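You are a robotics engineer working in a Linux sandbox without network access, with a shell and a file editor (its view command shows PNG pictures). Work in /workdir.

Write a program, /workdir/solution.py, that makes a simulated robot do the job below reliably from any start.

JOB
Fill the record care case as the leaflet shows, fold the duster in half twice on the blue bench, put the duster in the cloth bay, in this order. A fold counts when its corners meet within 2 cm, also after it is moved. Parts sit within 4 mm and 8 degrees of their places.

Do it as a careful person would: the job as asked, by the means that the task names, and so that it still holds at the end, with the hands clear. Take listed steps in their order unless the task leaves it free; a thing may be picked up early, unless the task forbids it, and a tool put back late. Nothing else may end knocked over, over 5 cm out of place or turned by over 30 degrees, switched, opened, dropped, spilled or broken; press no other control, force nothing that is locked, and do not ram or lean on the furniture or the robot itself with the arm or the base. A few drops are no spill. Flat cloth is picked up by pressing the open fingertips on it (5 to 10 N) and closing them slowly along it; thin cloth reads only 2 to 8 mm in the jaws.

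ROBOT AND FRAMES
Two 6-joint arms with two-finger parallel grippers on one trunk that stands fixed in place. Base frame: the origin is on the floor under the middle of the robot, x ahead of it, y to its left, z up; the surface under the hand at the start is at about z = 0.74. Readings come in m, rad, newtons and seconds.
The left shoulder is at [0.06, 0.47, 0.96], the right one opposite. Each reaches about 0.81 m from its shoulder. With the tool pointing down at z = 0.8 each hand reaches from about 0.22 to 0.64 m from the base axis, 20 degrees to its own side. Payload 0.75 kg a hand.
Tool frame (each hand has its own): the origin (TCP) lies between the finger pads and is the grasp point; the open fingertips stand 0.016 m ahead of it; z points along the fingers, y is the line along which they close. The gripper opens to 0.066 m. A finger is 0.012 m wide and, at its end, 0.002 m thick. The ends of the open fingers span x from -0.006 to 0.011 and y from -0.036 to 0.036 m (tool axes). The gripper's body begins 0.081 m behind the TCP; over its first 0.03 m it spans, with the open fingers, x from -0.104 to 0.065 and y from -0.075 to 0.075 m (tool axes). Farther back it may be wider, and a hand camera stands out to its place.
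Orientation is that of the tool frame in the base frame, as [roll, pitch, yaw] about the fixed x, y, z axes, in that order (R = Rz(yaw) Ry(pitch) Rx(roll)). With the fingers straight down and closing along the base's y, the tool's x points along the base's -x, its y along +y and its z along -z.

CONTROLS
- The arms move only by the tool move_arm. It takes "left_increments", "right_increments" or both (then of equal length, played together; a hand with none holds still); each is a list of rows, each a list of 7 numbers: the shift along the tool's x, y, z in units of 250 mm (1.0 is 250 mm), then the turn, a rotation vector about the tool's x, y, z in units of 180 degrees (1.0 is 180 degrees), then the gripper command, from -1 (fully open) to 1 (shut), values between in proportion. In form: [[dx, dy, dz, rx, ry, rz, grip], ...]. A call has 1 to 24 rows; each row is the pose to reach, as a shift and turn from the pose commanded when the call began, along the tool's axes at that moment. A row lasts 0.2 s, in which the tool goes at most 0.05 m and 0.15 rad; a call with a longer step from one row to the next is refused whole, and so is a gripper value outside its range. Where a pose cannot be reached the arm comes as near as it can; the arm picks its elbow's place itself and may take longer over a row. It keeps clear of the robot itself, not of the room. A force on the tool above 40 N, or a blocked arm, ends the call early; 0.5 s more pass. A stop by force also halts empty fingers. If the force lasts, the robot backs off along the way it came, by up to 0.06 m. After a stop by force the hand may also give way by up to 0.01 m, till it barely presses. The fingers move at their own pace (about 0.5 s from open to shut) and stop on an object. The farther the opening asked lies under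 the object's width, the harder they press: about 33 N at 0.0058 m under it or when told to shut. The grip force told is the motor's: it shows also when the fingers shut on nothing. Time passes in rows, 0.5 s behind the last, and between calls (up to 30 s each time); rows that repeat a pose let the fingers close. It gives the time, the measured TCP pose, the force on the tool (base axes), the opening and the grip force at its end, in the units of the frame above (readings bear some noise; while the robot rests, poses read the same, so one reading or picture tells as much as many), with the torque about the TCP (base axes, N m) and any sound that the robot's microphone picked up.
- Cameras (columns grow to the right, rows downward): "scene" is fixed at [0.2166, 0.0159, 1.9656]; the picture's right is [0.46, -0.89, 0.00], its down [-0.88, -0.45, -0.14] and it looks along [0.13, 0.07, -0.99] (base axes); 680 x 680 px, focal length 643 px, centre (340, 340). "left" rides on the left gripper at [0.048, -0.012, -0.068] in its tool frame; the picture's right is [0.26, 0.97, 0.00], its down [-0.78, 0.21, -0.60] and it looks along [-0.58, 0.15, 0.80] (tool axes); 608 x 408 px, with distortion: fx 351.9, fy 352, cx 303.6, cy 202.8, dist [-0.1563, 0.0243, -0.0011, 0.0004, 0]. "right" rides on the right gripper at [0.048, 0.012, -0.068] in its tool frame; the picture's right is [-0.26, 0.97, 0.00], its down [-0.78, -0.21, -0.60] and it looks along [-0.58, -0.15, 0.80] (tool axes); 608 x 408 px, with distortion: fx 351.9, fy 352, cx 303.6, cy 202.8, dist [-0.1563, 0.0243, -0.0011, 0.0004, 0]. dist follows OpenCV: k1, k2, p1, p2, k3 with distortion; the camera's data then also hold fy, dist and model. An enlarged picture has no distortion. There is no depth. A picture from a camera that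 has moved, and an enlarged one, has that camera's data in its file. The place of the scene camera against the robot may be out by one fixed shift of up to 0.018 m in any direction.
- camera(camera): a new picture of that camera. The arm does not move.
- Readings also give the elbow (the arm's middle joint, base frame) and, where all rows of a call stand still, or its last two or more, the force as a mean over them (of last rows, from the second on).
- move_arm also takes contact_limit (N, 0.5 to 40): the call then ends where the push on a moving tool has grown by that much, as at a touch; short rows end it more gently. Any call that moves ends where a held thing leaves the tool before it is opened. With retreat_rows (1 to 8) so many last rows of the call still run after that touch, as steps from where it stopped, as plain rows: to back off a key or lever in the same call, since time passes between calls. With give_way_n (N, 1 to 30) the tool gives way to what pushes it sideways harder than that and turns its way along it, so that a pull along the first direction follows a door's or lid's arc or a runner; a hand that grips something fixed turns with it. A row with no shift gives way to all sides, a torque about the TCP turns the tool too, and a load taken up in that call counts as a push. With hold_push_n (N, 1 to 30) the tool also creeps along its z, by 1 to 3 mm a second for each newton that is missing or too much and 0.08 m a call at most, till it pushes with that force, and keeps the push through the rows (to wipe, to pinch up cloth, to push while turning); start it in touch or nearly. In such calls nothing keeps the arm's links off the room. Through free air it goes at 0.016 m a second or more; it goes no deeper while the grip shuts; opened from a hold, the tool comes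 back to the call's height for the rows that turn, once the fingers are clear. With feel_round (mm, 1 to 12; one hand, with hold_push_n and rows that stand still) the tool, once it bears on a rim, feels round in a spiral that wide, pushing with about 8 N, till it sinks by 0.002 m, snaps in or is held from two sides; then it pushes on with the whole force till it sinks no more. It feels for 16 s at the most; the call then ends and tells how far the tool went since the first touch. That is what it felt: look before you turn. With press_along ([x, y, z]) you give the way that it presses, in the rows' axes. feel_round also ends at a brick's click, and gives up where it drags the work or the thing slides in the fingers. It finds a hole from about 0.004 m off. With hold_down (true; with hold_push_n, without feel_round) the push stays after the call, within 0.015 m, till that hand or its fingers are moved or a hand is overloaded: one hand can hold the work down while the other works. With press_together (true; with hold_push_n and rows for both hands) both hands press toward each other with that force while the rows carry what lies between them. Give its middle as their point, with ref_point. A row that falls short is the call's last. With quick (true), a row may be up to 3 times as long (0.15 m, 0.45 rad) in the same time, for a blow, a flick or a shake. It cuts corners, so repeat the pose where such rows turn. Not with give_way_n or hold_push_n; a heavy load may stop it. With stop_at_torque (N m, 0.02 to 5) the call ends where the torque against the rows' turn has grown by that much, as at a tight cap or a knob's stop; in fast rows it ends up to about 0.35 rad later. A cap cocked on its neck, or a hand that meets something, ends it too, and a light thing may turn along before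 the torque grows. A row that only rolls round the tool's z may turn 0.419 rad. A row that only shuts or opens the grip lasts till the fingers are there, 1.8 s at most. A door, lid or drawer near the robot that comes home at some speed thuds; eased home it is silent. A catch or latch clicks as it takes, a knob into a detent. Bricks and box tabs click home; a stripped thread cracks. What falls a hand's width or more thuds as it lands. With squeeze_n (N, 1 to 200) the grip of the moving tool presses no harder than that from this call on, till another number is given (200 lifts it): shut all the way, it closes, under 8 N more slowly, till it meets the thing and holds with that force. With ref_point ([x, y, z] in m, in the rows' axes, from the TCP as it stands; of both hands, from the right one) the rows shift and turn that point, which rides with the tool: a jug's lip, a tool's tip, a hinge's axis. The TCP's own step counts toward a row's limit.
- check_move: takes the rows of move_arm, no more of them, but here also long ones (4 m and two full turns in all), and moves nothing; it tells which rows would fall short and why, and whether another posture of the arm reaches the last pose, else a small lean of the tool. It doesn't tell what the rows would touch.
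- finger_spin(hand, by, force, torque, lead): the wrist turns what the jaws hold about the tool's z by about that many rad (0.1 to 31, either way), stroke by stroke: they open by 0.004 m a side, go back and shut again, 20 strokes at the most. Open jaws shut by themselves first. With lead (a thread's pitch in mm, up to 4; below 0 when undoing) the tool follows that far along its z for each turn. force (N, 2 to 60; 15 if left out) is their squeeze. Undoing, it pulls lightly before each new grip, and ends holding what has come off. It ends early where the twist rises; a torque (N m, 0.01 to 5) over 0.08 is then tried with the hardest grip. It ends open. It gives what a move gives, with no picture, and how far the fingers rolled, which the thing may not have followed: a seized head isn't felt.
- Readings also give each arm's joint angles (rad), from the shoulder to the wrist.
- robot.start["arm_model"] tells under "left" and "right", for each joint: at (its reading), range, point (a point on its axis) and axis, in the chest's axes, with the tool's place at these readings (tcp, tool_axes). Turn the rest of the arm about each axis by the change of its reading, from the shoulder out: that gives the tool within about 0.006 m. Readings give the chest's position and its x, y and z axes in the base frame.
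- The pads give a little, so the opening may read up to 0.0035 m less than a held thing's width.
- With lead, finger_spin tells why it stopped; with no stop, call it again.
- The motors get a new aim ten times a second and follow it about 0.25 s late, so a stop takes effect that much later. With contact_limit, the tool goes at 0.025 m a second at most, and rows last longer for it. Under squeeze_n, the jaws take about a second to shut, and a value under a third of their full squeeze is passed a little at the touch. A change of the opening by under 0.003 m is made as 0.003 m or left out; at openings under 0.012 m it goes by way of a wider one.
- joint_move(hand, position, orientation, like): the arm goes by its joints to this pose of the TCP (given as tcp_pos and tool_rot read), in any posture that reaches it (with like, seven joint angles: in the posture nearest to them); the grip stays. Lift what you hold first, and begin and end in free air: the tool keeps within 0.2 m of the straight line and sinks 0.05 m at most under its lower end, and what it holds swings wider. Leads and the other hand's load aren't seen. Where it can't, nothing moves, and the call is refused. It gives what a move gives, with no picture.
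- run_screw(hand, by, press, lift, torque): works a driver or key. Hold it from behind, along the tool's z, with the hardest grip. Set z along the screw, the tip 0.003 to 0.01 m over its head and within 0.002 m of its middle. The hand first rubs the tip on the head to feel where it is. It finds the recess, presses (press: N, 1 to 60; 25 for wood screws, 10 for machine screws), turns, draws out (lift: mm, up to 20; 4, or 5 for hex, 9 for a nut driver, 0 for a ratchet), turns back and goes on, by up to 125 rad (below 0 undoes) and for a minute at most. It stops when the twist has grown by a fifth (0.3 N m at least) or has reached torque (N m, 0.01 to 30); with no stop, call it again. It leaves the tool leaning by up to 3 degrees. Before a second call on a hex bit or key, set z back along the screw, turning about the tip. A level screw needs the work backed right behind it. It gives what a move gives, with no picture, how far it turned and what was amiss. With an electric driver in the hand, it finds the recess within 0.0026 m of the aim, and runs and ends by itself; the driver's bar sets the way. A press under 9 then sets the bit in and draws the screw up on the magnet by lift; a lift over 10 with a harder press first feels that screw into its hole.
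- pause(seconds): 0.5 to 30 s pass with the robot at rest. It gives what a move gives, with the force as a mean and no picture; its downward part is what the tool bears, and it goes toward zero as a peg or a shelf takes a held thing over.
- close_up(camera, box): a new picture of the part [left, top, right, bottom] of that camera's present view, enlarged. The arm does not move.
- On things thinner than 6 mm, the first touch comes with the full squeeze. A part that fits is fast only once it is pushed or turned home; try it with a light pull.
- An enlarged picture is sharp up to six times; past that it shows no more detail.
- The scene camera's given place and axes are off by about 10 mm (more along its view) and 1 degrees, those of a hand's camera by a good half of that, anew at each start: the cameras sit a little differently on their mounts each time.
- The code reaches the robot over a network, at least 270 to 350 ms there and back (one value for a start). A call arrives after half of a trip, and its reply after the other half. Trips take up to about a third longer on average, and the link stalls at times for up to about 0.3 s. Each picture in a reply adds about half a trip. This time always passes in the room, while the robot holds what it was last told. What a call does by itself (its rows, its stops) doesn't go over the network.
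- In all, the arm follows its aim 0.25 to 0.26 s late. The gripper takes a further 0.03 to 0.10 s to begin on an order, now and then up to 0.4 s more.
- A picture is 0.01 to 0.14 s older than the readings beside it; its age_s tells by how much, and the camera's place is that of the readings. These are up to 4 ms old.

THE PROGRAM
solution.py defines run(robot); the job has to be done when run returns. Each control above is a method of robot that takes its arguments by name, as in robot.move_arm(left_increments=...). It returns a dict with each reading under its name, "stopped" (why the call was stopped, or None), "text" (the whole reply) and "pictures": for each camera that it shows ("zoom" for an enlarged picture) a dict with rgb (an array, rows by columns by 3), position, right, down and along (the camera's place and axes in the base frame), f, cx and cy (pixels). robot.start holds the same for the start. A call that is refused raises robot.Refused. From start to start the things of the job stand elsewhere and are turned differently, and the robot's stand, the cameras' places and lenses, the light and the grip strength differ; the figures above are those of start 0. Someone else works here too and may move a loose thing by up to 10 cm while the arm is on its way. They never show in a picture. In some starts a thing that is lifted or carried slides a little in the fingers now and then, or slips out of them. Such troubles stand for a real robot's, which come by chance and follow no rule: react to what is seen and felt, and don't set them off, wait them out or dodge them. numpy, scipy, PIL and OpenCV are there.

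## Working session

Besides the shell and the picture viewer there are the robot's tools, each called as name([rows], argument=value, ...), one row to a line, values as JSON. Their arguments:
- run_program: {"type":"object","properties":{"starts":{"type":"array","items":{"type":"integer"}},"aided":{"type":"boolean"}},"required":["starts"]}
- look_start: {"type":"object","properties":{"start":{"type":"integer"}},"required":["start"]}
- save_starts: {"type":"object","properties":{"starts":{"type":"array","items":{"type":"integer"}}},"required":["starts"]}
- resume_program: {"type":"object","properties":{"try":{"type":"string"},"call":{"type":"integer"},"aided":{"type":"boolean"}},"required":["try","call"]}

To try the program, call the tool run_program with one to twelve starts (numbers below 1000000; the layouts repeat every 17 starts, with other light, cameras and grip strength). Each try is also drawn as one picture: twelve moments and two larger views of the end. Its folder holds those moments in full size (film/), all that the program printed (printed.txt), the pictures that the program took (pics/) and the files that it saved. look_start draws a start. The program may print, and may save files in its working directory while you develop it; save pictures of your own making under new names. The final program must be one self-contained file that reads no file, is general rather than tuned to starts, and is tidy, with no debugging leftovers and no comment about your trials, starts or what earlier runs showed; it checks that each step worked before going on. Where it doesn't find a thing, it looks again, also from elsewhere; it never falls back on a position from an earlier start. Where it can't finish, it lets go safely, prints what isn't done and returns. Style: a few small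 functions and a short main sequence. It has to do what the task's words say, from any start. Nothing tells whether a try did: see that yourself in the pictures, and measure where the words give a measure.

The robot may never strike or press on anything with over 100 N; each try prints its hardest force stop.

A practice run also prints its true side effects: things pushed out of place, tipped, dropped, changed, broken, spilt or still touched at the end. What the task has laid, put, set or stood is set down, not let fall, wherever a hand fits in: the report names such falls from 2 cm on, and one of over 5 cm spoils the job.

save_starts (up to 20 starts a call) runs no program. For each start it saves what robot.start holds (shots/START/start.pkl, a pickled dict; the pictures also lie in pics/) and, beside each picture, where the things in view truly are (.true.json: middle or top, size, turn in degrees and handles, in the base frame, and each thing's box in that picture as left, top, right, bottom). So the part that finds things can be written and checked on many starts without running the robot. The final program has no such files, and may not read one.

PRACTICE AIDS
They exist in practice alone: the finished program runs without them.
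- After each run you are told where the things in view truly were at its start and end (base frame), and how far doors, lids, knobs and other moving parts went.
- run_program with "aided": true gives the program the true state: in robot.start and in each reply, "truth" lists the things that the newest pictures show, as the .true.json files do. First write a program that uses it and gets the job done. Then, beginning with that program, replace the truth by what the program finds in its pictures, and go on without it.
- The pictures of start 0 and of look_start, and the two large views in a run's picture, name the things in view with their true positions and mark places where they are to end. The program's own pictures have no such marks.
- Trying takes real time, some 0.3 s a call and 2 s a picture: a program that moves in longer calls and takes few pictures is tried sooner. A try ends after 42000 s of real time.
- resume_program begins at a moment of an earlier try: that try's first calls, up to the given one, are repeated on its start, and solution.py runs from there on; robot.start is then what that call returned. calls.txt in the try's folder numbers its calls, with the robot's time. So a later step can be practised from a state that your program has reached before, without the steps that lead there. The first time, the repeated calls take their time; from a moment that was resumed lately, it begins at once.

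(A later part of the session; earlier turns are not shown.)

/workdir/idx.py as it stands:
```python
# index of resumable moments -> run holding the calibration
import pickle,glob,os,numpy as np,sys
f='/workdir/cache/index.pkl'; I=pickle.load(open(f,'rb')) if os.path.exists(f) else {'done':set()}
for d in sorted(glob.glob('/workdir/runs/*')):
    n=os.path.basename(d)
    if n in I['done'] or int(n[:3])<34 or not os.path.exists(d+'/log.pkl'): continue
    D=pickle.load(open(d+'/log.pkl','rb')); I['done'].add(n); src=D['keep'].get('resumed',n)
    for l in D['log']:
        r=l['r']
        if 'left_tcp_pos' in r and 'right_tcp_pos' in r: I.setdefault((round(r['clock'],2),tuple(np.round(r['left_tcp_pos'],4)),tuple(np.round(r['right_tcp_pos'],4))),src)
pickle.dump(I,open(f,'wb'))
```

View /workdir/v/a.png

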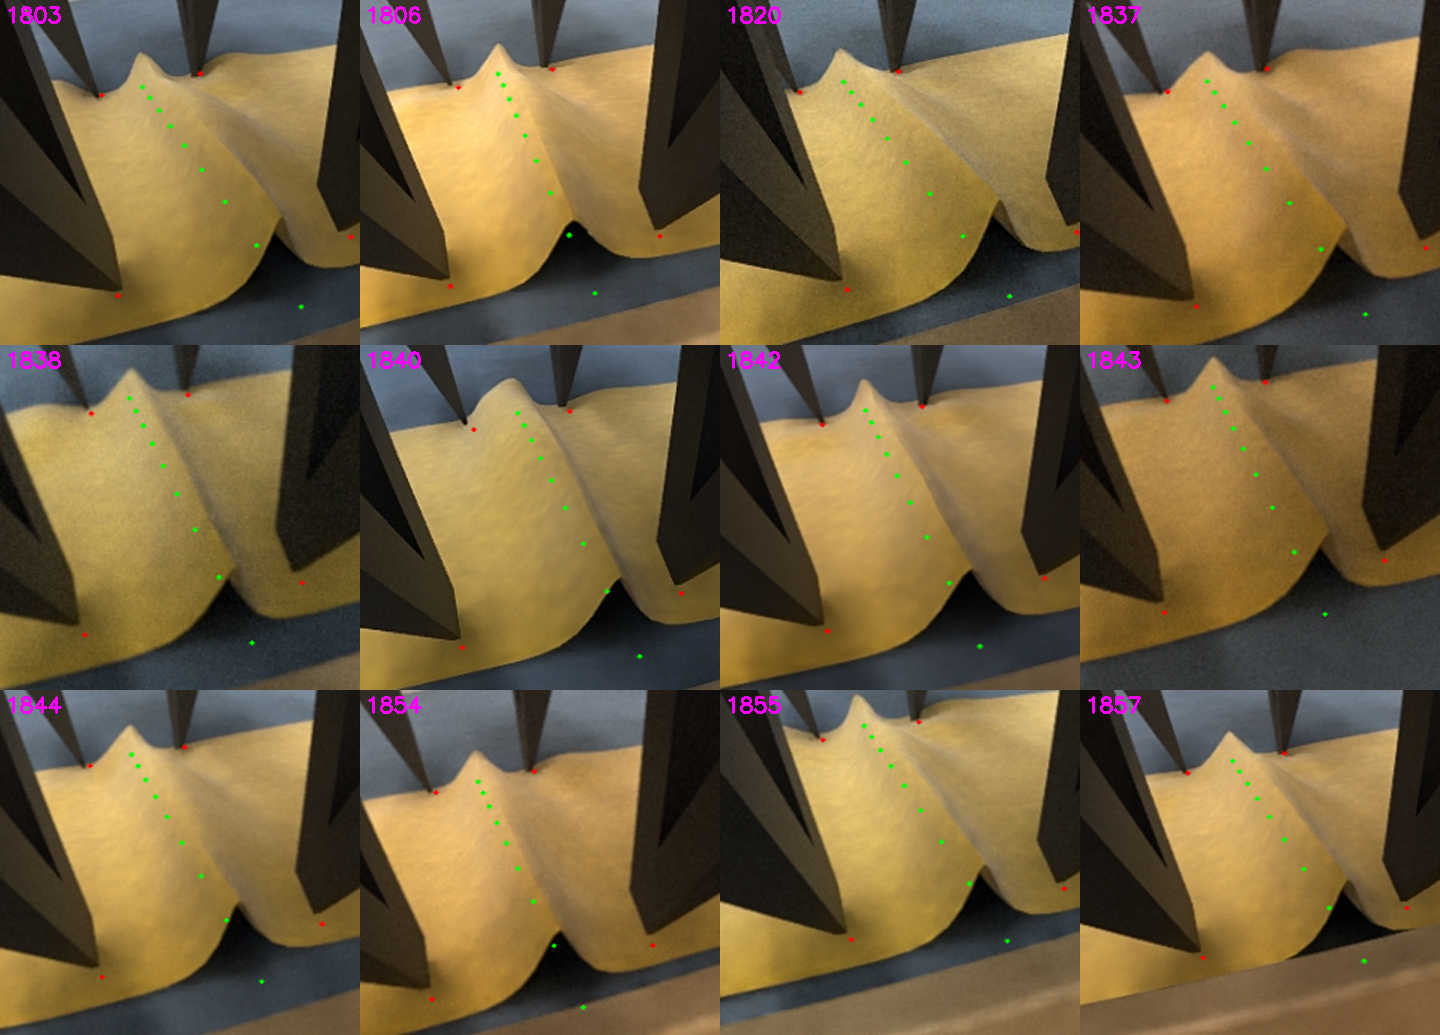

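```bash
cd /workdir && cat src/60_cloth.py && cat e75.py && cat co.py && cat trc.py
```

```text
# ---------------------------------------------------------------- seeing the duster

SIDE = 0.2995
HALF = SIDE / 2 + 0.02  # the most that a folded side may measure
Patch = namedtuple("Patch", "area border")  # points all over the duster, and along its edge where that is not hidden


def yellow_patch(view, middle, half, faint=0.5):
    """The duster as the view shows it within half of a point, with what its sheen makes faint; None if it does not."""
    cell = half / 280
    ticks = np.arange(-half, half, cell)
    points = lift(grid(middle[0] + ticks, middle[1] + ticks), middle[2]).reshape(len(ticks), len(ticks), 3)
    pixels = view.project(points)
    yellow, known = -view.tints(pixels)[..., 1], view.shows(pixels)
    _, labels = cv2.connectedComponents(cv2.morphologyEx(((yellow > faint) & known).astype(np.uint8), cv2.MORPH_OPEN, np.ones((3, 3))))
    area = ((np.bincount(labels.ravel(), (yellow > 0.8).ravel()) * cell ** 2 > 0.002)[labels] & (labels > 0)).astype(np.uint8)
    if not area.any():
        return None
    cv2.drawContours(area, cv2.findContours(area, cv2.RETR_EXTERNAL, cv2.CHAIN_APPROX_NONE)[0], -1, 1, -1)
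    edge = cv2.morphologyEx(area, cv2.MORPH_GRADIENT, cv2.getStructuringElement(cv2.MORPH_CROSS, (3, 3)))
    return Patch(points[area > 0], points[edge & cv2.erode(known.astype(np.uint8), np.ones((7, 7)), borderValue=0) > 0])


def beside_case(scene, view):
    """The view with the case and its parts blanked out."""
    view = without(view, scene.places)
    hide(view, apply(scene.case, grid((-1, 1), (-1, 1), (0, 1)) * (*CASE, RIM)))
    return view


def four_corners(patch):
    """Corners of the straight sides that fit a patch, leftward round from the near right; None if a side is hidden."""
    corners = cv2.boxPoints(cv2.minAreaRect(patch.area[:, :2].astype(np.float32))).astype(float)
    around = corners - corners.mean(0)
    corners, points = corners[np.argsort(np.arctan2(around[:, 1], around[:, 0]))], patch.border[:, :2]
    for width in (0.025, 0.012, 0.006):
        lines = []
        for start, end in zip(corners, np.roll(corners, -1, 0)):
            along, length = unit(end - start), np.linalg.norm(end - start)
            s, d = ((points - start) @ [[along[0], -along[1]], [along[1], along[0]]]).T
            side = (np.abs(d) < width) & (s > width) & (s < length - width)
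            if side.sum() < 40 or np.ptp(s[side]) < 0.4 * length:
                return None
            dx, dy, x, y = cv2.fitLine(points[side].astype(np.float32) * 1000, cv2.DIST_HUBER, 0, 0.01, 0.001).ravel()
            lines.append(np.cross((x / 1000, y / 1000, 1), (dx, dy, 0)))
        crossings = np.cross(np.roll(lines, 1, 0), lines)
        corners = crossings[:, :2] / crossings[:, 2:]
    return lift(corners, BENCH)


def overview(scene):
    """A new picture of the fixed camera."""
    view = View(scene.robot.camera(camera="scene")["pictures"]["scene"])
    view.T = scene.whole.T
    return view


def find_duster(scene, view):
    return yellow_patch(beside_case(scene, view), scene.case[:3, 3] + (0.1, 0.3, 0), 0.55)


def see_duster(scene, arm):
    """Its corners as this hand's camera sees them, looking from other sides where that is needed."""
    scene.latest = overview(scene)
    patch = find_duster(scene, scene.latest)
    for attempt, turn in enumerate(TURNS):
        area = patch.area if patch else apply(scene.case, lift(grid((-0.1, 0.2), (0.2, 0.6)), 0))
        middle, size = (area.min(0) + area.max(0)) / 2, np.ptp(area, axis=0).max()
        if view := look_at(scene, arm, middle, 0.25 + 0.75 * size + 0.05 * min(attempt, 2), turn):
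            patch = yellow_patch(beside_case(scene, view), middle, 0.6 * size + 0.08)
            if patch and (corners := four_corners(patch)) is not None:
                park(scene, arm)
                return corners
    raise Unfinished("the duster's outline was not found")


def duster_moved(scene):
    """Whether the fixed camera now shows it where the bench was bare, or bare bench where it was."""
    views = scene.latest, overview(scene)
    patches = [find_duster(scene, view) for view in views]
    return any(patch and shows_bench(view, patch.area[None, ::3]).mean() > 0.02 for patch, view in zip(patches, views[::-1]))


def spans(corners):
    """Its two lengths away from the robot and its two lengths across."""
    return np.linalg.norm(corners[[[1, 2], [3, 2]]] - corners[[[0, 3], [0, 1]]], axis=-1)


def edge_touch(corners, side, inset):
    """The touch inside the middle of a side, heading inward; the sides are right, far, left and near."""
    start, end = corners[side], corners[(side + 1) % 4]
    inward = np.cross((0, 0, 1), unit(end - start))
    return np.r_[(start + end) / 2 + inset * inward, bearing(inward), 0, 0]


# ---------------------------------------------------------------- handling cloth
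# A touch is where the fingertips are, their heading, and how they lean ahead and to the left (as tangents).

def touch_at(frame, x, y, z, yaw, ahead=0, left=0):
    return np.r_[apply(frame, (x, y, z)), heading(frame) + yaw, ahead, left]


def touching(touch):
    """The tool pose for a touch."""
    ahead, left = flat(0, 0, 0, touch[3])[:3, :2].T
    z = unit(touch[4] * ahead + touch[5] * left - (0, 0, 1))
    y, T = unit(left - z * (left @ z)), np.eye(4)
    T[:3, :3] = np.c_[np.cross(y, z), y, z]
    return raised(pose(touch[:3]) @ T, 0.0085 * abs(T[2, 0])) @ pose(-PAD)


def present_touch(arm, near):
    """The touch of a hand as it stands, with its heading counted near to this angle."""
    T = arm.T
    yaw = bearing(T[:3, 1] - T[:3, 2] * T[2, 1] / T[2, 2]) - QUARTER_TURN
    lean = apply(flat(0, 0, 0, -yaw), T[:3, 2] / -T[2, 2])[:2]
    return np.r_[apply(raised(T, -0.0085 * abs(T[2, 0])), PAD), near + (yaw - near + np.pi) % (2 * np.pi) - np.pi, lean]


def reaching(arm, touch, level):
    """That pose, leaning farther where the arm's reach needs it; level turns the hand so that it need not roll."""
    out = unit(apply(flat(0, 0, 0, -touch[3]), touch[:3] - arm.foot[:3, 3])[:2])
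    against = min(out @ unit(touch[4:]), 0) * min(np.linalg.norm(touch[4:]) / 0.3, 1)
    more = (np.arctan(out[1] / out[0]), np.sign(out[0]), 0) if level else (0, *unit(out - against * unit(touch[4:])))
    for lean in np.tan(np.arange(0, 1.25, 0.01)):
        T = touching(touch + lean * np.r_[0, 0, 0, more])
        if arm.joints(T)[2] > 0.7 and arm.joints(T)[1] < 1.15:
            return T
    raise Unfinished("the duster is out of the %s hand's reach" % arm.side)


def joint_paths(routes, step, level=False):
    """Each arm's way along its route of touches, all in step."""
    legs = [np.linalg.norm(np.diff(route, axis=0) * np.repeat([1, 0.15], 3), axis=1) for route in routes.values()]
    marks = np.r_[0, np.cumsum(np.max(legs, axis=0))]
    ticks = np.linspace(0, marks[-1], int(marks[-1] / step) + 2)[1:]
    between = {arm: np.transpose([np.interp(ticks, marks, column) for column in np.transpose(route)]) for arm, route in routes.items()}
    return {arm: [arm.joints(reaching(arm, touch, level)) for touch in touches] for arm, touches in between.items()}


def pushing(aim, push):
    """The joint aim with as much on top as makes the soft joints press straight down by push newtons."""
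    levers = [forward(aim)[2, 3] - forward(aim + step)[2, 3] for step in 1e-4 * np.eye(6)]
    return aim + push * GIVE * levers / 1e-4


def press(scene, touches, opening, pushes):
    """Press the open fingertips on the cloth; gives the joint aims that keep them so."""
    poses, aims = {arm: reaching(arm, touch, True) for arm, touch in touches.items()}, {}
    if any(hand_room(scene, T, opening, None) < 0.001 for T in poses.values()):
        raise Unfinished("there is no room for the hand at the duster")
    for (arm, T), push in zip(poses.items(), pushes):
        arm.grip = opening
        travel(scene, arm, raised(T, 0.04))
        down = arm.leads([arm.joints(raised(T, height)) for height in np.linspace(0.036, 0, 13)], False)
        aims[arm] = down + [pushing(down[-1], push * share) for share in (0.5, 1, 1, 1)]
    if duster_moved(scene):
        raise Retry("the duster is not where it was")
    play(aims)
    return {arm: rows[-1] for arm, rows in aims.items()}


def set_jaws(aims, openings):
    """Take the jaws to these openings at these aims. Cloth that shifts in them can end a call early."""
    for arm, opening in zip(aims, openings):
        arm.grip = opening
    for _ in range(2):
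        with suppress(Retry):
            return play({arm: [aim] for arm, aim in aims.items()})


def holds_cloth(arm):
    return arm.grip == 0 and arm.opening > 0.0008


def carry(routes, step=0.015):
    """Take the pinched cloth from where the hands are along their routes."""
    paths = joint_paths({arm: [present_touch(arm, route[0][3]), *route] for arm, route in routes.items()}, step)
    for _ in range(4):
        try:
            play({arm: arm.leads(path, True) for arm, path in paths.items()})
            paths = None
        except Retry:
            done = sum(np.linalg.norm(np.array(path) - arm.q, axis=1) for arm, path in paths.items()).argmin()
            paths = {arm: path[done:] for arm, path in paths.items()}
        if not all(map(holds_cloth, routes)):
            raise Retry("the duster is not in the jaws")
        if not paths:
            return
    raise Retry("an arm is held up")


def pinch(scene, touches, opening, pushes, closing, creep=0):
    """Press on the cloth, shut the jaws slowly along it while the touches creep by so much, and lift the tips clear."""
    aims = press(scene, touches, opening, pushes)
    ways = {arm: arm.joints(reaching(arm, touch + creep, True)) - arm.joints(reaching(arm, touch, True)) for arm, touch in touches.items()}
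    for shares in np.divide(closing, 10):
        set_jaws({arm: aims[arm] + share * ways[arm] for arm, share in zip(aims, shares)}, opening * (1 - shares))
    carry({arm: [present_touch(arm, touch[3]) + (0, 0, 0.01, 0, 0, 0)] for arm, touch in touches.items()}, 0.004)


def release(scene, arms):
    """Open the jaws slowly where they are, and take the hands away."""
    aims = {arm: backward(inv(arm.shoulder) @ arm.aim) for arm in arms if arm.grip == 0}
    for opening in (0.008, 0.014, 0.02):
        set_jaws(aims, (opening, opening))
    for arm in arms:
        persist(arm.follow, arm.line(arm.T, raised(arm.T, 0.04), 0.006))
    for arm in arms:
        park(scene, arm)


def slide(scene, arm, start, goal):
    """Pull the cloth over the bench under the open fingertips."""
    press(scene, {arm: start}, OPEN, [5])
    path = [arm.q] + joint_paths({arm: [start, goal]}, 0.008, True)[arm]
    ways = np.clip(np.diff(path, axis=0) / 0.0012, -1, 1)
    ways[:, 1] = 1
    aims = [pushing(arm.lead(q, way), 5) for q, way in zip(path[1:], ways)]
    play({arm: aims + aims[-1:]})
    release(scene, [arm])


# ---------------------------------------------------------------- folding the duster
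# Both hands pinch the ends of the fold line and lift it, so that the halves hang side by side. They are laid down
# trailing, as a layer that is pushed keeps a wave; the second time they are drawn up over the bench's edge.
# The routes are the right hand's touches: in the folding frame for the folds, in the case's frame into the bay.

SPREAD = np.array([0.17, 0.19])  # the middle of the duster before it is folded
TOGETHER = [(k, k) for k in (*range(1, 11), 10)]  # tenths by which the right and the left jaws have shut, step by step
LEFT_FIRST = [(0, k) for k in range(1, 6)] + [(k, 5) for k in range(1, 6)] + TOGETHER[5:]
Fold = namedtuple("Fold", "insets nearer leans opening pushes closing route")
FIRST_FOLD = Fold(insets=(0.01, 0.012), nearer=(0.001, 0.001), leans=(0.45, 0), opening=0.04, pushes=(14, 14), closing=TOGETHER, route=[
    (0.14, 0.065, 0.16, 1.27, 0.5, 0), (0.108, 0.095, 0.16, 0.97, 0.5, 0), (0.073, 0.145, 0.16, 0.67, 0.5, 0),
    (0.03, 0.216, 0.147, 0.3, 0.4, 0.1), (0.032, 0.178, 0.125, 0.23, 0.3, 0.1), (0.035, 0.135, 0.095, 0.15, 0.2, 0.1),
    (0.037, 0.098, 0.06, 0.09, 0.1, 0.1), (0.04, 0.069, 0.025, 0.05, 0.1, 0.1), (0.04, 0.049, 0.004, 0.02, 0.1, 0.1)])
SECOND_FOLD = Fold(insets=(0.0145, 0.011), nearer=(0.002, 0.0015), leans=(0.5, -0.25), opening=0.045, pushes=(25, 27), closing=LEFT_FIRST, route=[
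    (-0.03, 0.061, 0.15, QUARTER_TURN, 0.5, 0.2), (-0.03, 0.061, 0.04, QUARTER_TURN, 0.5, 0.4),
    (0.02, 0.061, 0.012, QUARTER_TURN, 0.5, 0.3), (0.15, 0.061, 0.005, QUARTER_TURN, 0.5, 0.3)])
INTO_BAY = [
    (0.04, 0.222, 0.052, 0.68, 0.3, 0.3), (0.066, 0.172, 0.052, 0.3, 0.3, 0.3), (0.05, 0.13, 0.042, -0.08, 0.3, 0.2),
    (0, 0.086, 0.024, -0.45, 0.3, 0.2), (-0.056, 0.026, 0.014, -0.62, 0.3, 0.2)]


def folding_frame(scene, left, right):
    """A frame on the bench's near edge, between the arms and clear of the case's left wall."""
    leftmost = apply(scene.case, lift(outline(CASE, 0, 0.01)[0], 0))[:, 1].max()
    return flat(scene.edge, max(leftmost, (left.foot + right.foot)[1, 3] / 2 + 0.02), BENCH)


def next_pull(frame, corners):
    """The pull by one side that the open duster needs to lie flat and square where both hands reach it, if any."""
    slack, off = SIDE - spans(corners).min(1), SPREAD - apply(inv(frame), corners.mean(0))[:2]
    askew = abs(edge_touch(corners, 0, 0)[3] - QUARTER_TURN)
    if slack.max() < 0.011 and np.abs(off).max() < 0.015 and askew < 0.08:
        return None
    axis = slack.argmax() if slack.max() > 0.011 else np.abs(off).argmax()
    outward = np.eye(2)[axis] * np.sign(off[axis])
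    start = edge_touch(corners, int(np.round(bearing(outward) / QUARTER_TURN) + 1) % 4, 0.04)
    goal = touch_at(frame, *SPREAD + (SIDE / 2 - 0.04) * outward, 0, bearing(-outward))
    goal[:2] += outward * max(slack[axis] + 0.005 - (goal - start)[:2] @ outward, 0)
    for touch in (start, goal):
        touch[3] = (touch[3] + 0.75 * np.pi) % np.pi - 0.75 * np.pi
    return start, goal


def fold(scene, left, right, corners, way):
    """Fold the duster along the line from the middle of its right side to the middle of its left side."""
    for inset in way.insets[0] + np.arange(0, 0.013, 0.002):
        touch = edge_touch(corners, 0, inset) + (-way.nearer[0], 0, 0, 0, way.leans[0], 0)
        if hand_room(scene, reaching(right, touch, True), way.opening, None) > 0.001:
            break
    touches = {right: touch, left: np.r_[edge_touch(corners, 2, way.insets[1])[:3] - (way.nearer[1], 0, 0), touch[3], way.leans[1], 0]}
    pinch(scene, touches, way.opening, way.pushes, way.closing)
    lifted = {arm: present_touch(arm, QUARTER_TURN) + (0, 0, 0.15, 0, 0, 0) for arm in touches}
    carry({arm: [touch] for arm, touch in lifted.items()})
    for arm, touch in lifted.items():
        arm.trim = arm.trim + arm.joints(reaching(arm, touch, False)) - arm.q
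    width = np.linalg.norm((lifted[left] - lifted[right])[:2]) + 0.004
    route = [touch_at(folding_frame(scene, left, right), *touch) for touch in way.route]
    carry({right: route, left: [touch + (width * np.cos(touch[3]), width * np.sin(touch[3]), 0, 0, way.leans[1] - touch[4], 0) for touch in route]})
    release(scene, [left, right])


def fold_twice(scene, arms):
    """Look at the duster and take the next step with it, till it lies folded in four."""
    left, right = arms
    for _ in range(16):
        corners = see_duster(scene, left)
        lengths = spans(corners).max(1)
        folded = lengths < 0.7 * SIDE
        if (lengths[folded] > HALF).any():
            raise Unfinished("the duster's corners do not meet")
        if folded.all():
            return
        try:
            if folded.any():
                fold(scene, left, right, corners, SECOND_FOLD)
            elif pull := next_pull(folding_frame(scene, left, right), corners):
                slide(scene, left, *pull)
            else:
                fold(scene, left, right, corners, FIRST_FOLD)
        except Retry:
            release(scene, arms)
    raise Unfinished("the duster could not be folded")


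# ---------------------------------------------------------------- putting the duster in its bay

def corner_tip(scene, arm, guess, inward):
    """Where a corner's tip is, from two close views, as it may stand up."""
    crossings, points = [], []
    for turn in (-0.6, 0.4):
        view = look_at(scene, arm, guess + 0.01 * inward, 0.18, turn)
        patch = view and yellow_patch(beside_case(scene, view), guess + 0.03 * inward, 0.07)
        if patch is None:
            raise Retry("the duster's corner is not where it was")
        depths = patch.area @ inward
        points.append(patch.area[depths < depths.min() + 0.001].mean(0))
        ray = unit(points[-1] - view.T[:3, 3])
        crossings.append(np.eye(3) - np.outer(ray, ray))
    return np.r_[np.linalg.solve(sum(crossings), sum(map(np.dot, crossings, points)))[:2], BENCH]


def draw_in(scene, arm, bite):
    """Take the closed corner, where all layers join, and draw the duster in a curve over the wall into the bay.

    One finger holds the layers down; the other, a little lower, sweeps the tip up against it.
    A small bite takes all layers, where a large one would take only the upper two.
    """
    corners = see_duster(scene, arm)
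    inward = unit(corners[3] - corners[1])
    ahead, tip = np.cross(inward, (0, 0, 1)), corner_tip(scene, arm, corners[1], inward)
    opening = bite + 0.005
    touch = np.r_[tip + (bite - opening / 2) * inward + 0.007 * ahead, bearing(ahead), 0.2, 0.05]
    pinch(scene, {arm: touch}, opening, [20], TOGETHER, np.r_[(opening / 2 + 0.002) * inward, 0, 0, 0.07])
    carry({arm: [touch_at(scene.case, *touch) for touch in INTO_BAY]}, 0.01)


def in_bay(scene, arm):
    """Whether the hand's camera shows the duster inside the bay, no larger than a neat quarter."""
    middle = apply(scene.case, (*BAY[0], FLOOR + 0.004))
    view = look_at(scene, arm, middle + (0, 0.03, 0), 0.42, 0)
    patch = view and yellow_patch(without(view, scene.places), middle, 0.2, faint=0.65)
    park(scene, arm)
    if patch is None:
        return False
    size = cv2.minAreaRect(patch.area[:, :2].astype(np.float32))[1]
    return within(BAY, apply(inv(scene.case), patch.area)).min() > -0.012 and max(size) < HALF


def stow(scene, arms):
    """Lay the folded duster in the bay, and see that all is in its place."""
    right = arms[1]
    for bite in (0.02, 0.023, 0.026, 0.03):
        survey(scene, arms)
        try:
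            draw_in(scene, right, bite)
            break
        except Retry:
            continue
        finally:
            release(scene, [right])
    survey(scene, arms)
    if not in_bay(scene, right):
        raise Unfinished("the duster does not lie folded in its bay")
    for part in PARTS:
        if not scene.seated(part):
            raise Unfinished("the %s has left its pocket" % part.name)

SECOND_FOLD=SECOND_FOLD._replace(pushes=(25,27),closing=TOGETHER,nearer=(0.002,0.001))
def brief(S,label,*arms):
    S.robot.camera(camera='scene'); c=apply(inv(S.case),truth_corners(S.robot,S))[:,:2]
    for a in arms: a.look()
    note('PEEK',label,[(a.side[0],mm(a.opening).item(),round(a.force[2].item())) for a in arms],'far',mi(c[0]),mi(c[3]-c[0]),'near',mi(c[1]),mi(c[2]-c[1]),thing(S.robot,'duster')['top_z'])
_pinch=pinch; N=[0]
VARIANTS=[((0.057,0.054),(0.04,0.038),0.032,(22,20),0),((0.057,0.054),(0.04,0.038),0.032,(22,20),0.05)]
def pinch(scene,touches,opening,pushes,closing,creep=0):
    if opening<0.042: return _pinch(scene,touches,opening,pushes,closing,creep)
    right,left=touches; wide,to,again,second,outer=VARIANTS[variant(len(VARIANTS))]; N[0]+=1
    touches[right]=touches[right]+(0,0,0,outer,0,0)
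    first=dict(touches); first[right]=touches[right]-(0.0035,0,0,0,0,0)
    global travel; _travel=travel
    def travel(S,arm,T,*a):
        arm.grip=wide[arm is left]; return _travel(S,arm,T,*a)
    try: aims=press(scene,first,wide[0],pushes)
    finally: travel=_travel
    for o in np.linspace(wide,to,5)[1:]: set_jaws(aims,o)
    brief(scene,'held',right,left)
    with suppress(Retry): play({arm:arm.leads(arm.line(arm.T,raised(arm.T,0.03),0.005),True) for arm in touches})
    brief(scene,'wave',right,left); global duster_moved; duster_moved=lambda S:False
    _pinch(scene,touches,again,second,closing)
    brief(scene,'shut',right,left)
def _f(r,*a):
    if N[0]: raise Unfinished('enough')
wrap('fold',_f)

def peek(S,label,*arms):
    for a in arms: a.look()
    S.robot.camera(camera='scene'); note('PEEK',label,[(a.side[0],mm(a.opening).item(),round(a.force[2].item())) for a in arms],*tips(S,*arms),mi(apply(inv(S.case),truth_corners(S.robot,S))[:,:2]))
def cloth_only(robot):
    arms=[Arm(robot,'left'),Arm(robot,'right')]
    S=get_ready(robot,arms); KEEP['case']=S.case
    for a in arms: KEEP[a.side]=a.errors; KEEP[a.side+'_bench']=a.bench
    v=S.zoom(apply(S.case,(0.15,0,0)),0.38); S.find_leaflet(v); S.find_parts(v,PARTS)
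    return S,arms
def main(robot):
    S,arms=cloth_only(robot)
    with suppress(Unfinished): fold_twice(S,arms)
run=harness(main)

# tracing wrappers for the cloth
def mm(v): return (np.asarray(v)*1000).round(1)
def mi(v): return str((np.asarray(v)*1000).round().astype(int).tolist()).replace(' ','')
def wrap(name,after=None,before=None,owner=None):
    f=getattr(owner,name) if owner else globals()[name]
    def g(*a,**k):
        if before: before(*a,**k)
        r=f(*a,**k)
        if after: after(r,*a,**k)
        return r
    if owner: setattr(owner,name,g)
    else: globals()[name]=g
def truth_corners(robot,S): return apply(room(robot,S),np.array(thing(robot,'duster')['own_corners']))
def tcorners(S,label='',half=0.26,at=(0.02,0.26,0)):
    robot=S.robot; v=S.zoom(apply(S.case,at),half)
    if not robot.truth: return
    t=thing(robot,'duster'); c=truth_corners(robot,S); KEEP.setdefault('corners',{})[v.n]=c
    d=np.linalg.norm(c[:,None]-c,axis=-1)*1000
    note('TRUE',label,mi(apply(inv(S.case),c)),'d',d[np.triu_indices(4,1)].round().astype(int),'top',t['top_z']); return c
def variant(n):
    f='/workdir/cache/variant'; k=int(open(f).read()) if os.path.exists(f) else 0; open(f,'w').write(str(k+1)); note('VARIANT',k%n); return k%n
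def packed(robot,pat,jump=True):
    S,L,R=resumed(robot,pat); S.places={p:S.pocket(p) for p in PARTS}; S.leaflet=None; S.duster=None
    if jump:
        L.jump(L.place(L.parking)); R.jump(R.place(R.parking)); S.find_leaflet(S.zoom(apply(S.case,(0.15,0,0)),0.38))
    return S,L,R
def _sd(r,S,a):
    extra=''
    if S.robot.truth:
        c=truth_corners(S.robot,S); d=np.linalg.norm(c[:,None,:2]-r[:,:2],axis=-1); extra='off '+mi(c[:,:2]-r[d.argmin(1),:2])
    note('see',a.side[0],mi(apply(inv(S.case),r)[:,:2]),'spans',mi(spans(r)),extra)
wrap('see_duster',_sd)
wrap('release',lambda r,S,arms: tcorners(S,'released'))
wrap('pinch',lambda r,S,t,*k: note('pinched',[(a.side[0],mm(a.opening).item()) for a in t]))
wrap('press',lambda r,S,t,o,p: note('pressed',[(a.side[0],mi(present_touch(a,0)[:3]-t[a][:3]),'roll',round(a.T[2,1],3),'lean',present_touch(a,0)[4].round(2).item(),a.force[2].round().item()) for a in t]))
wrap('slide',before=lambda S,a,s,g: note('slide',mi(apply(inv(S.case),s[:3])),s[3].round(2),'->',mi(apply(inv(S.case),g[:3])),g[3].round(2)))
wrap('in_bay',lambda r,S,a: (tcorners(S,'END',0.16,(0,0.06,0)),note('IN_BAY',r)))
wrap('release',before=lambda S,arms: sys.exc_info()[1] and note('RETRY cloth',repr(sys.exc_info()[1])[:100],[a.opening for a in arms]))
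def which(robot):
    """the run whose log holds the moment that is resumed"""
    import glob
    I=pickle.load(open('/workdir/cache/index.pkl','rb')); I.pop('done'); r=robot.start
    K=np.array([np.r_[k[0]/1000,k[1],k[2]] for k in I]); return list(I.values())[np.linalg.norm(K-np.r_[r['clock']/1000,r['left_tcp_pos'],r['right_tcp_pos']],axis=1).argmin()]
def tips(S,*arms): return [mi(apply(inv(S.case),present_touch(a,0)[:3])) for a in arms]
SC=[]
wrap('fold_twice',before=lambda S,arms: (SC.append(S),note('PACKED')))
wrap('duster_moved',lambda r,S: r and note('MOVED'))
wrap('give_up',before=lambda a: a.side=='left' and note(traceback.format_exc()))
def _carry(r,routes,*a):
    S=SC and SC[-1]
    if S and S.robot.truth and len(routes)==2 and min(a.T[2,3] for a in routes)>BENCH+0.1:
        S.robot.camera(camera='scene'); note('LIFTED',*tips(S,*routes),mi(apply(inv(S.case),truth_corners(S.robot,S))))
wrap('carry',_carry)
wrap('corner_tip',lambda r,S,a,g,i: note('tip',mi(r-g)))
def _pj(r,S,t,*k): [S.robot.close_up(camera=a.side,box=[200,0,500,225]) for a in t]
wrap('pinch',_pj)
```

```bash
cd /workdir && cat tw.py && cat sc.sh && cat pe.sh && cat build.sh
```

```text
# tw.py RUN... : one line for each two-stage trial
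import sys,glob,re,numpy as np
for r in sys.argv[1:]:
  rows=[]
  for d in sorted(glob.glob('runs/%s_*'%r)):
    t=open(d+'/notes.txt').read(); v=re.findall(r'VARIANT (\d+)',t)
    if not v: print(d,'no trial'); continue
    T=re.findall(r'TRUE released (\S+) d \[(.*?)\] top (\S+)',t); before=t[:t.index('VARIANT')]; s=np.array(eval(re.findall(r'TRUE released (\S+)',before)[-1])); L=s[0,0]-s[1,0]
    out='V%s %s skew %d'%(v[-1],d.split('start')[1],round((s[3,0]-s[0,0]+s[2,0]-s[1,0])/2))
    for lab,arms,f,fo,n,no,top in re.findall(r'PEEK (\w+) (\[.*?\]) far (\S+) (\S+) near (\S+) (\S+) (\S+)',t):
        f,fo,n,no=map(eval,(f,fo,n,no))
        out+=' | %s %d+%d (%d,%d) h%d'%(lab[0],s[0,0]-f[0],n[0]-s[1,0],fo[0],no[0],round(float(top)*1000-740))
        if lab=='shut': out+=' '+'/'.join(str(a[1]) for a in eval(arms))
    rows.append(out+' => %d top %d%s'%(max(map(int,T[-1][1].split())),round(float(T[-1][2])*1000-740),' RETRY' if 'RETRY' in t else ''))
  print('\n'.join(sorted(rows)))
#!/bin/bash
# sc.sh RUN : cloth summary
for d in /workdir/runs/$1*; do echo "== $(basename $d) packing: $(grep -c PLAN $d/notes.txt) moves, $(grep -c 'SINK False' $d/notes.txt) misses, retries: $(grep 'RETRY' $d/notes.txt | grep -v 'RETRY cloth' | sed -E 's/.*RETRY //; s/Retry\(//; s/ open.*//' | cut -c1-50 | tr '\n' ';')"
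sed -n '/PACKED/,$p' $d/notes.txt | grep -E "^\[.*(PACKED|slide|pinched|TRUE|RETRY|REPLY|IN_BAY|DONE)" | grep -v "left the tool" | awk '/slide/{s=1; printf "slide; "; next} /TRUE/&&s{s=0; next} {print}' | sed -E "s/^\[([0-9]+) [0-9]+\]/\1/; s/TRUE (released|END) .* d /\1 /; s/[(),']//g; s/  +/ /g" | cut -c1-100 | tr '\n' ';'; echo; grep -E "Error|\.Unfinished|\.Retry" $d/notes.txt | cut -c1-150; done
#!/bin/bash
for d in /workdir/runs/$1*; do echo "== $(basename $d) $(grep -o 'VARIANT.*' $d/notes.txt)"; sed -n '/LIFTED/,$p' $d/notes.txt | grep -E "PEEK|TRUE|\] tip|pinched \[\('r', [0-9.]+\)\]|RETRY" | sed -E "s/^\[([0-9]+) [0-9]+\]/\1/; s/[()']//g; s/, / /g; s/  +/ /g; s/TRUE //" | cut -c1-140; done
#!/bin/bash
# build.sh [experiment.py] : src -> solution.py (with the harness if an experiment is named)
cd /workdir; python3 idx.py; cat src/*.py > core.py
if [ -n "$1" ]; then cat core.py dev.py "$@" > solution.py; else cp core.py solution.py; fi
python3 -m py_compile solution.py
```

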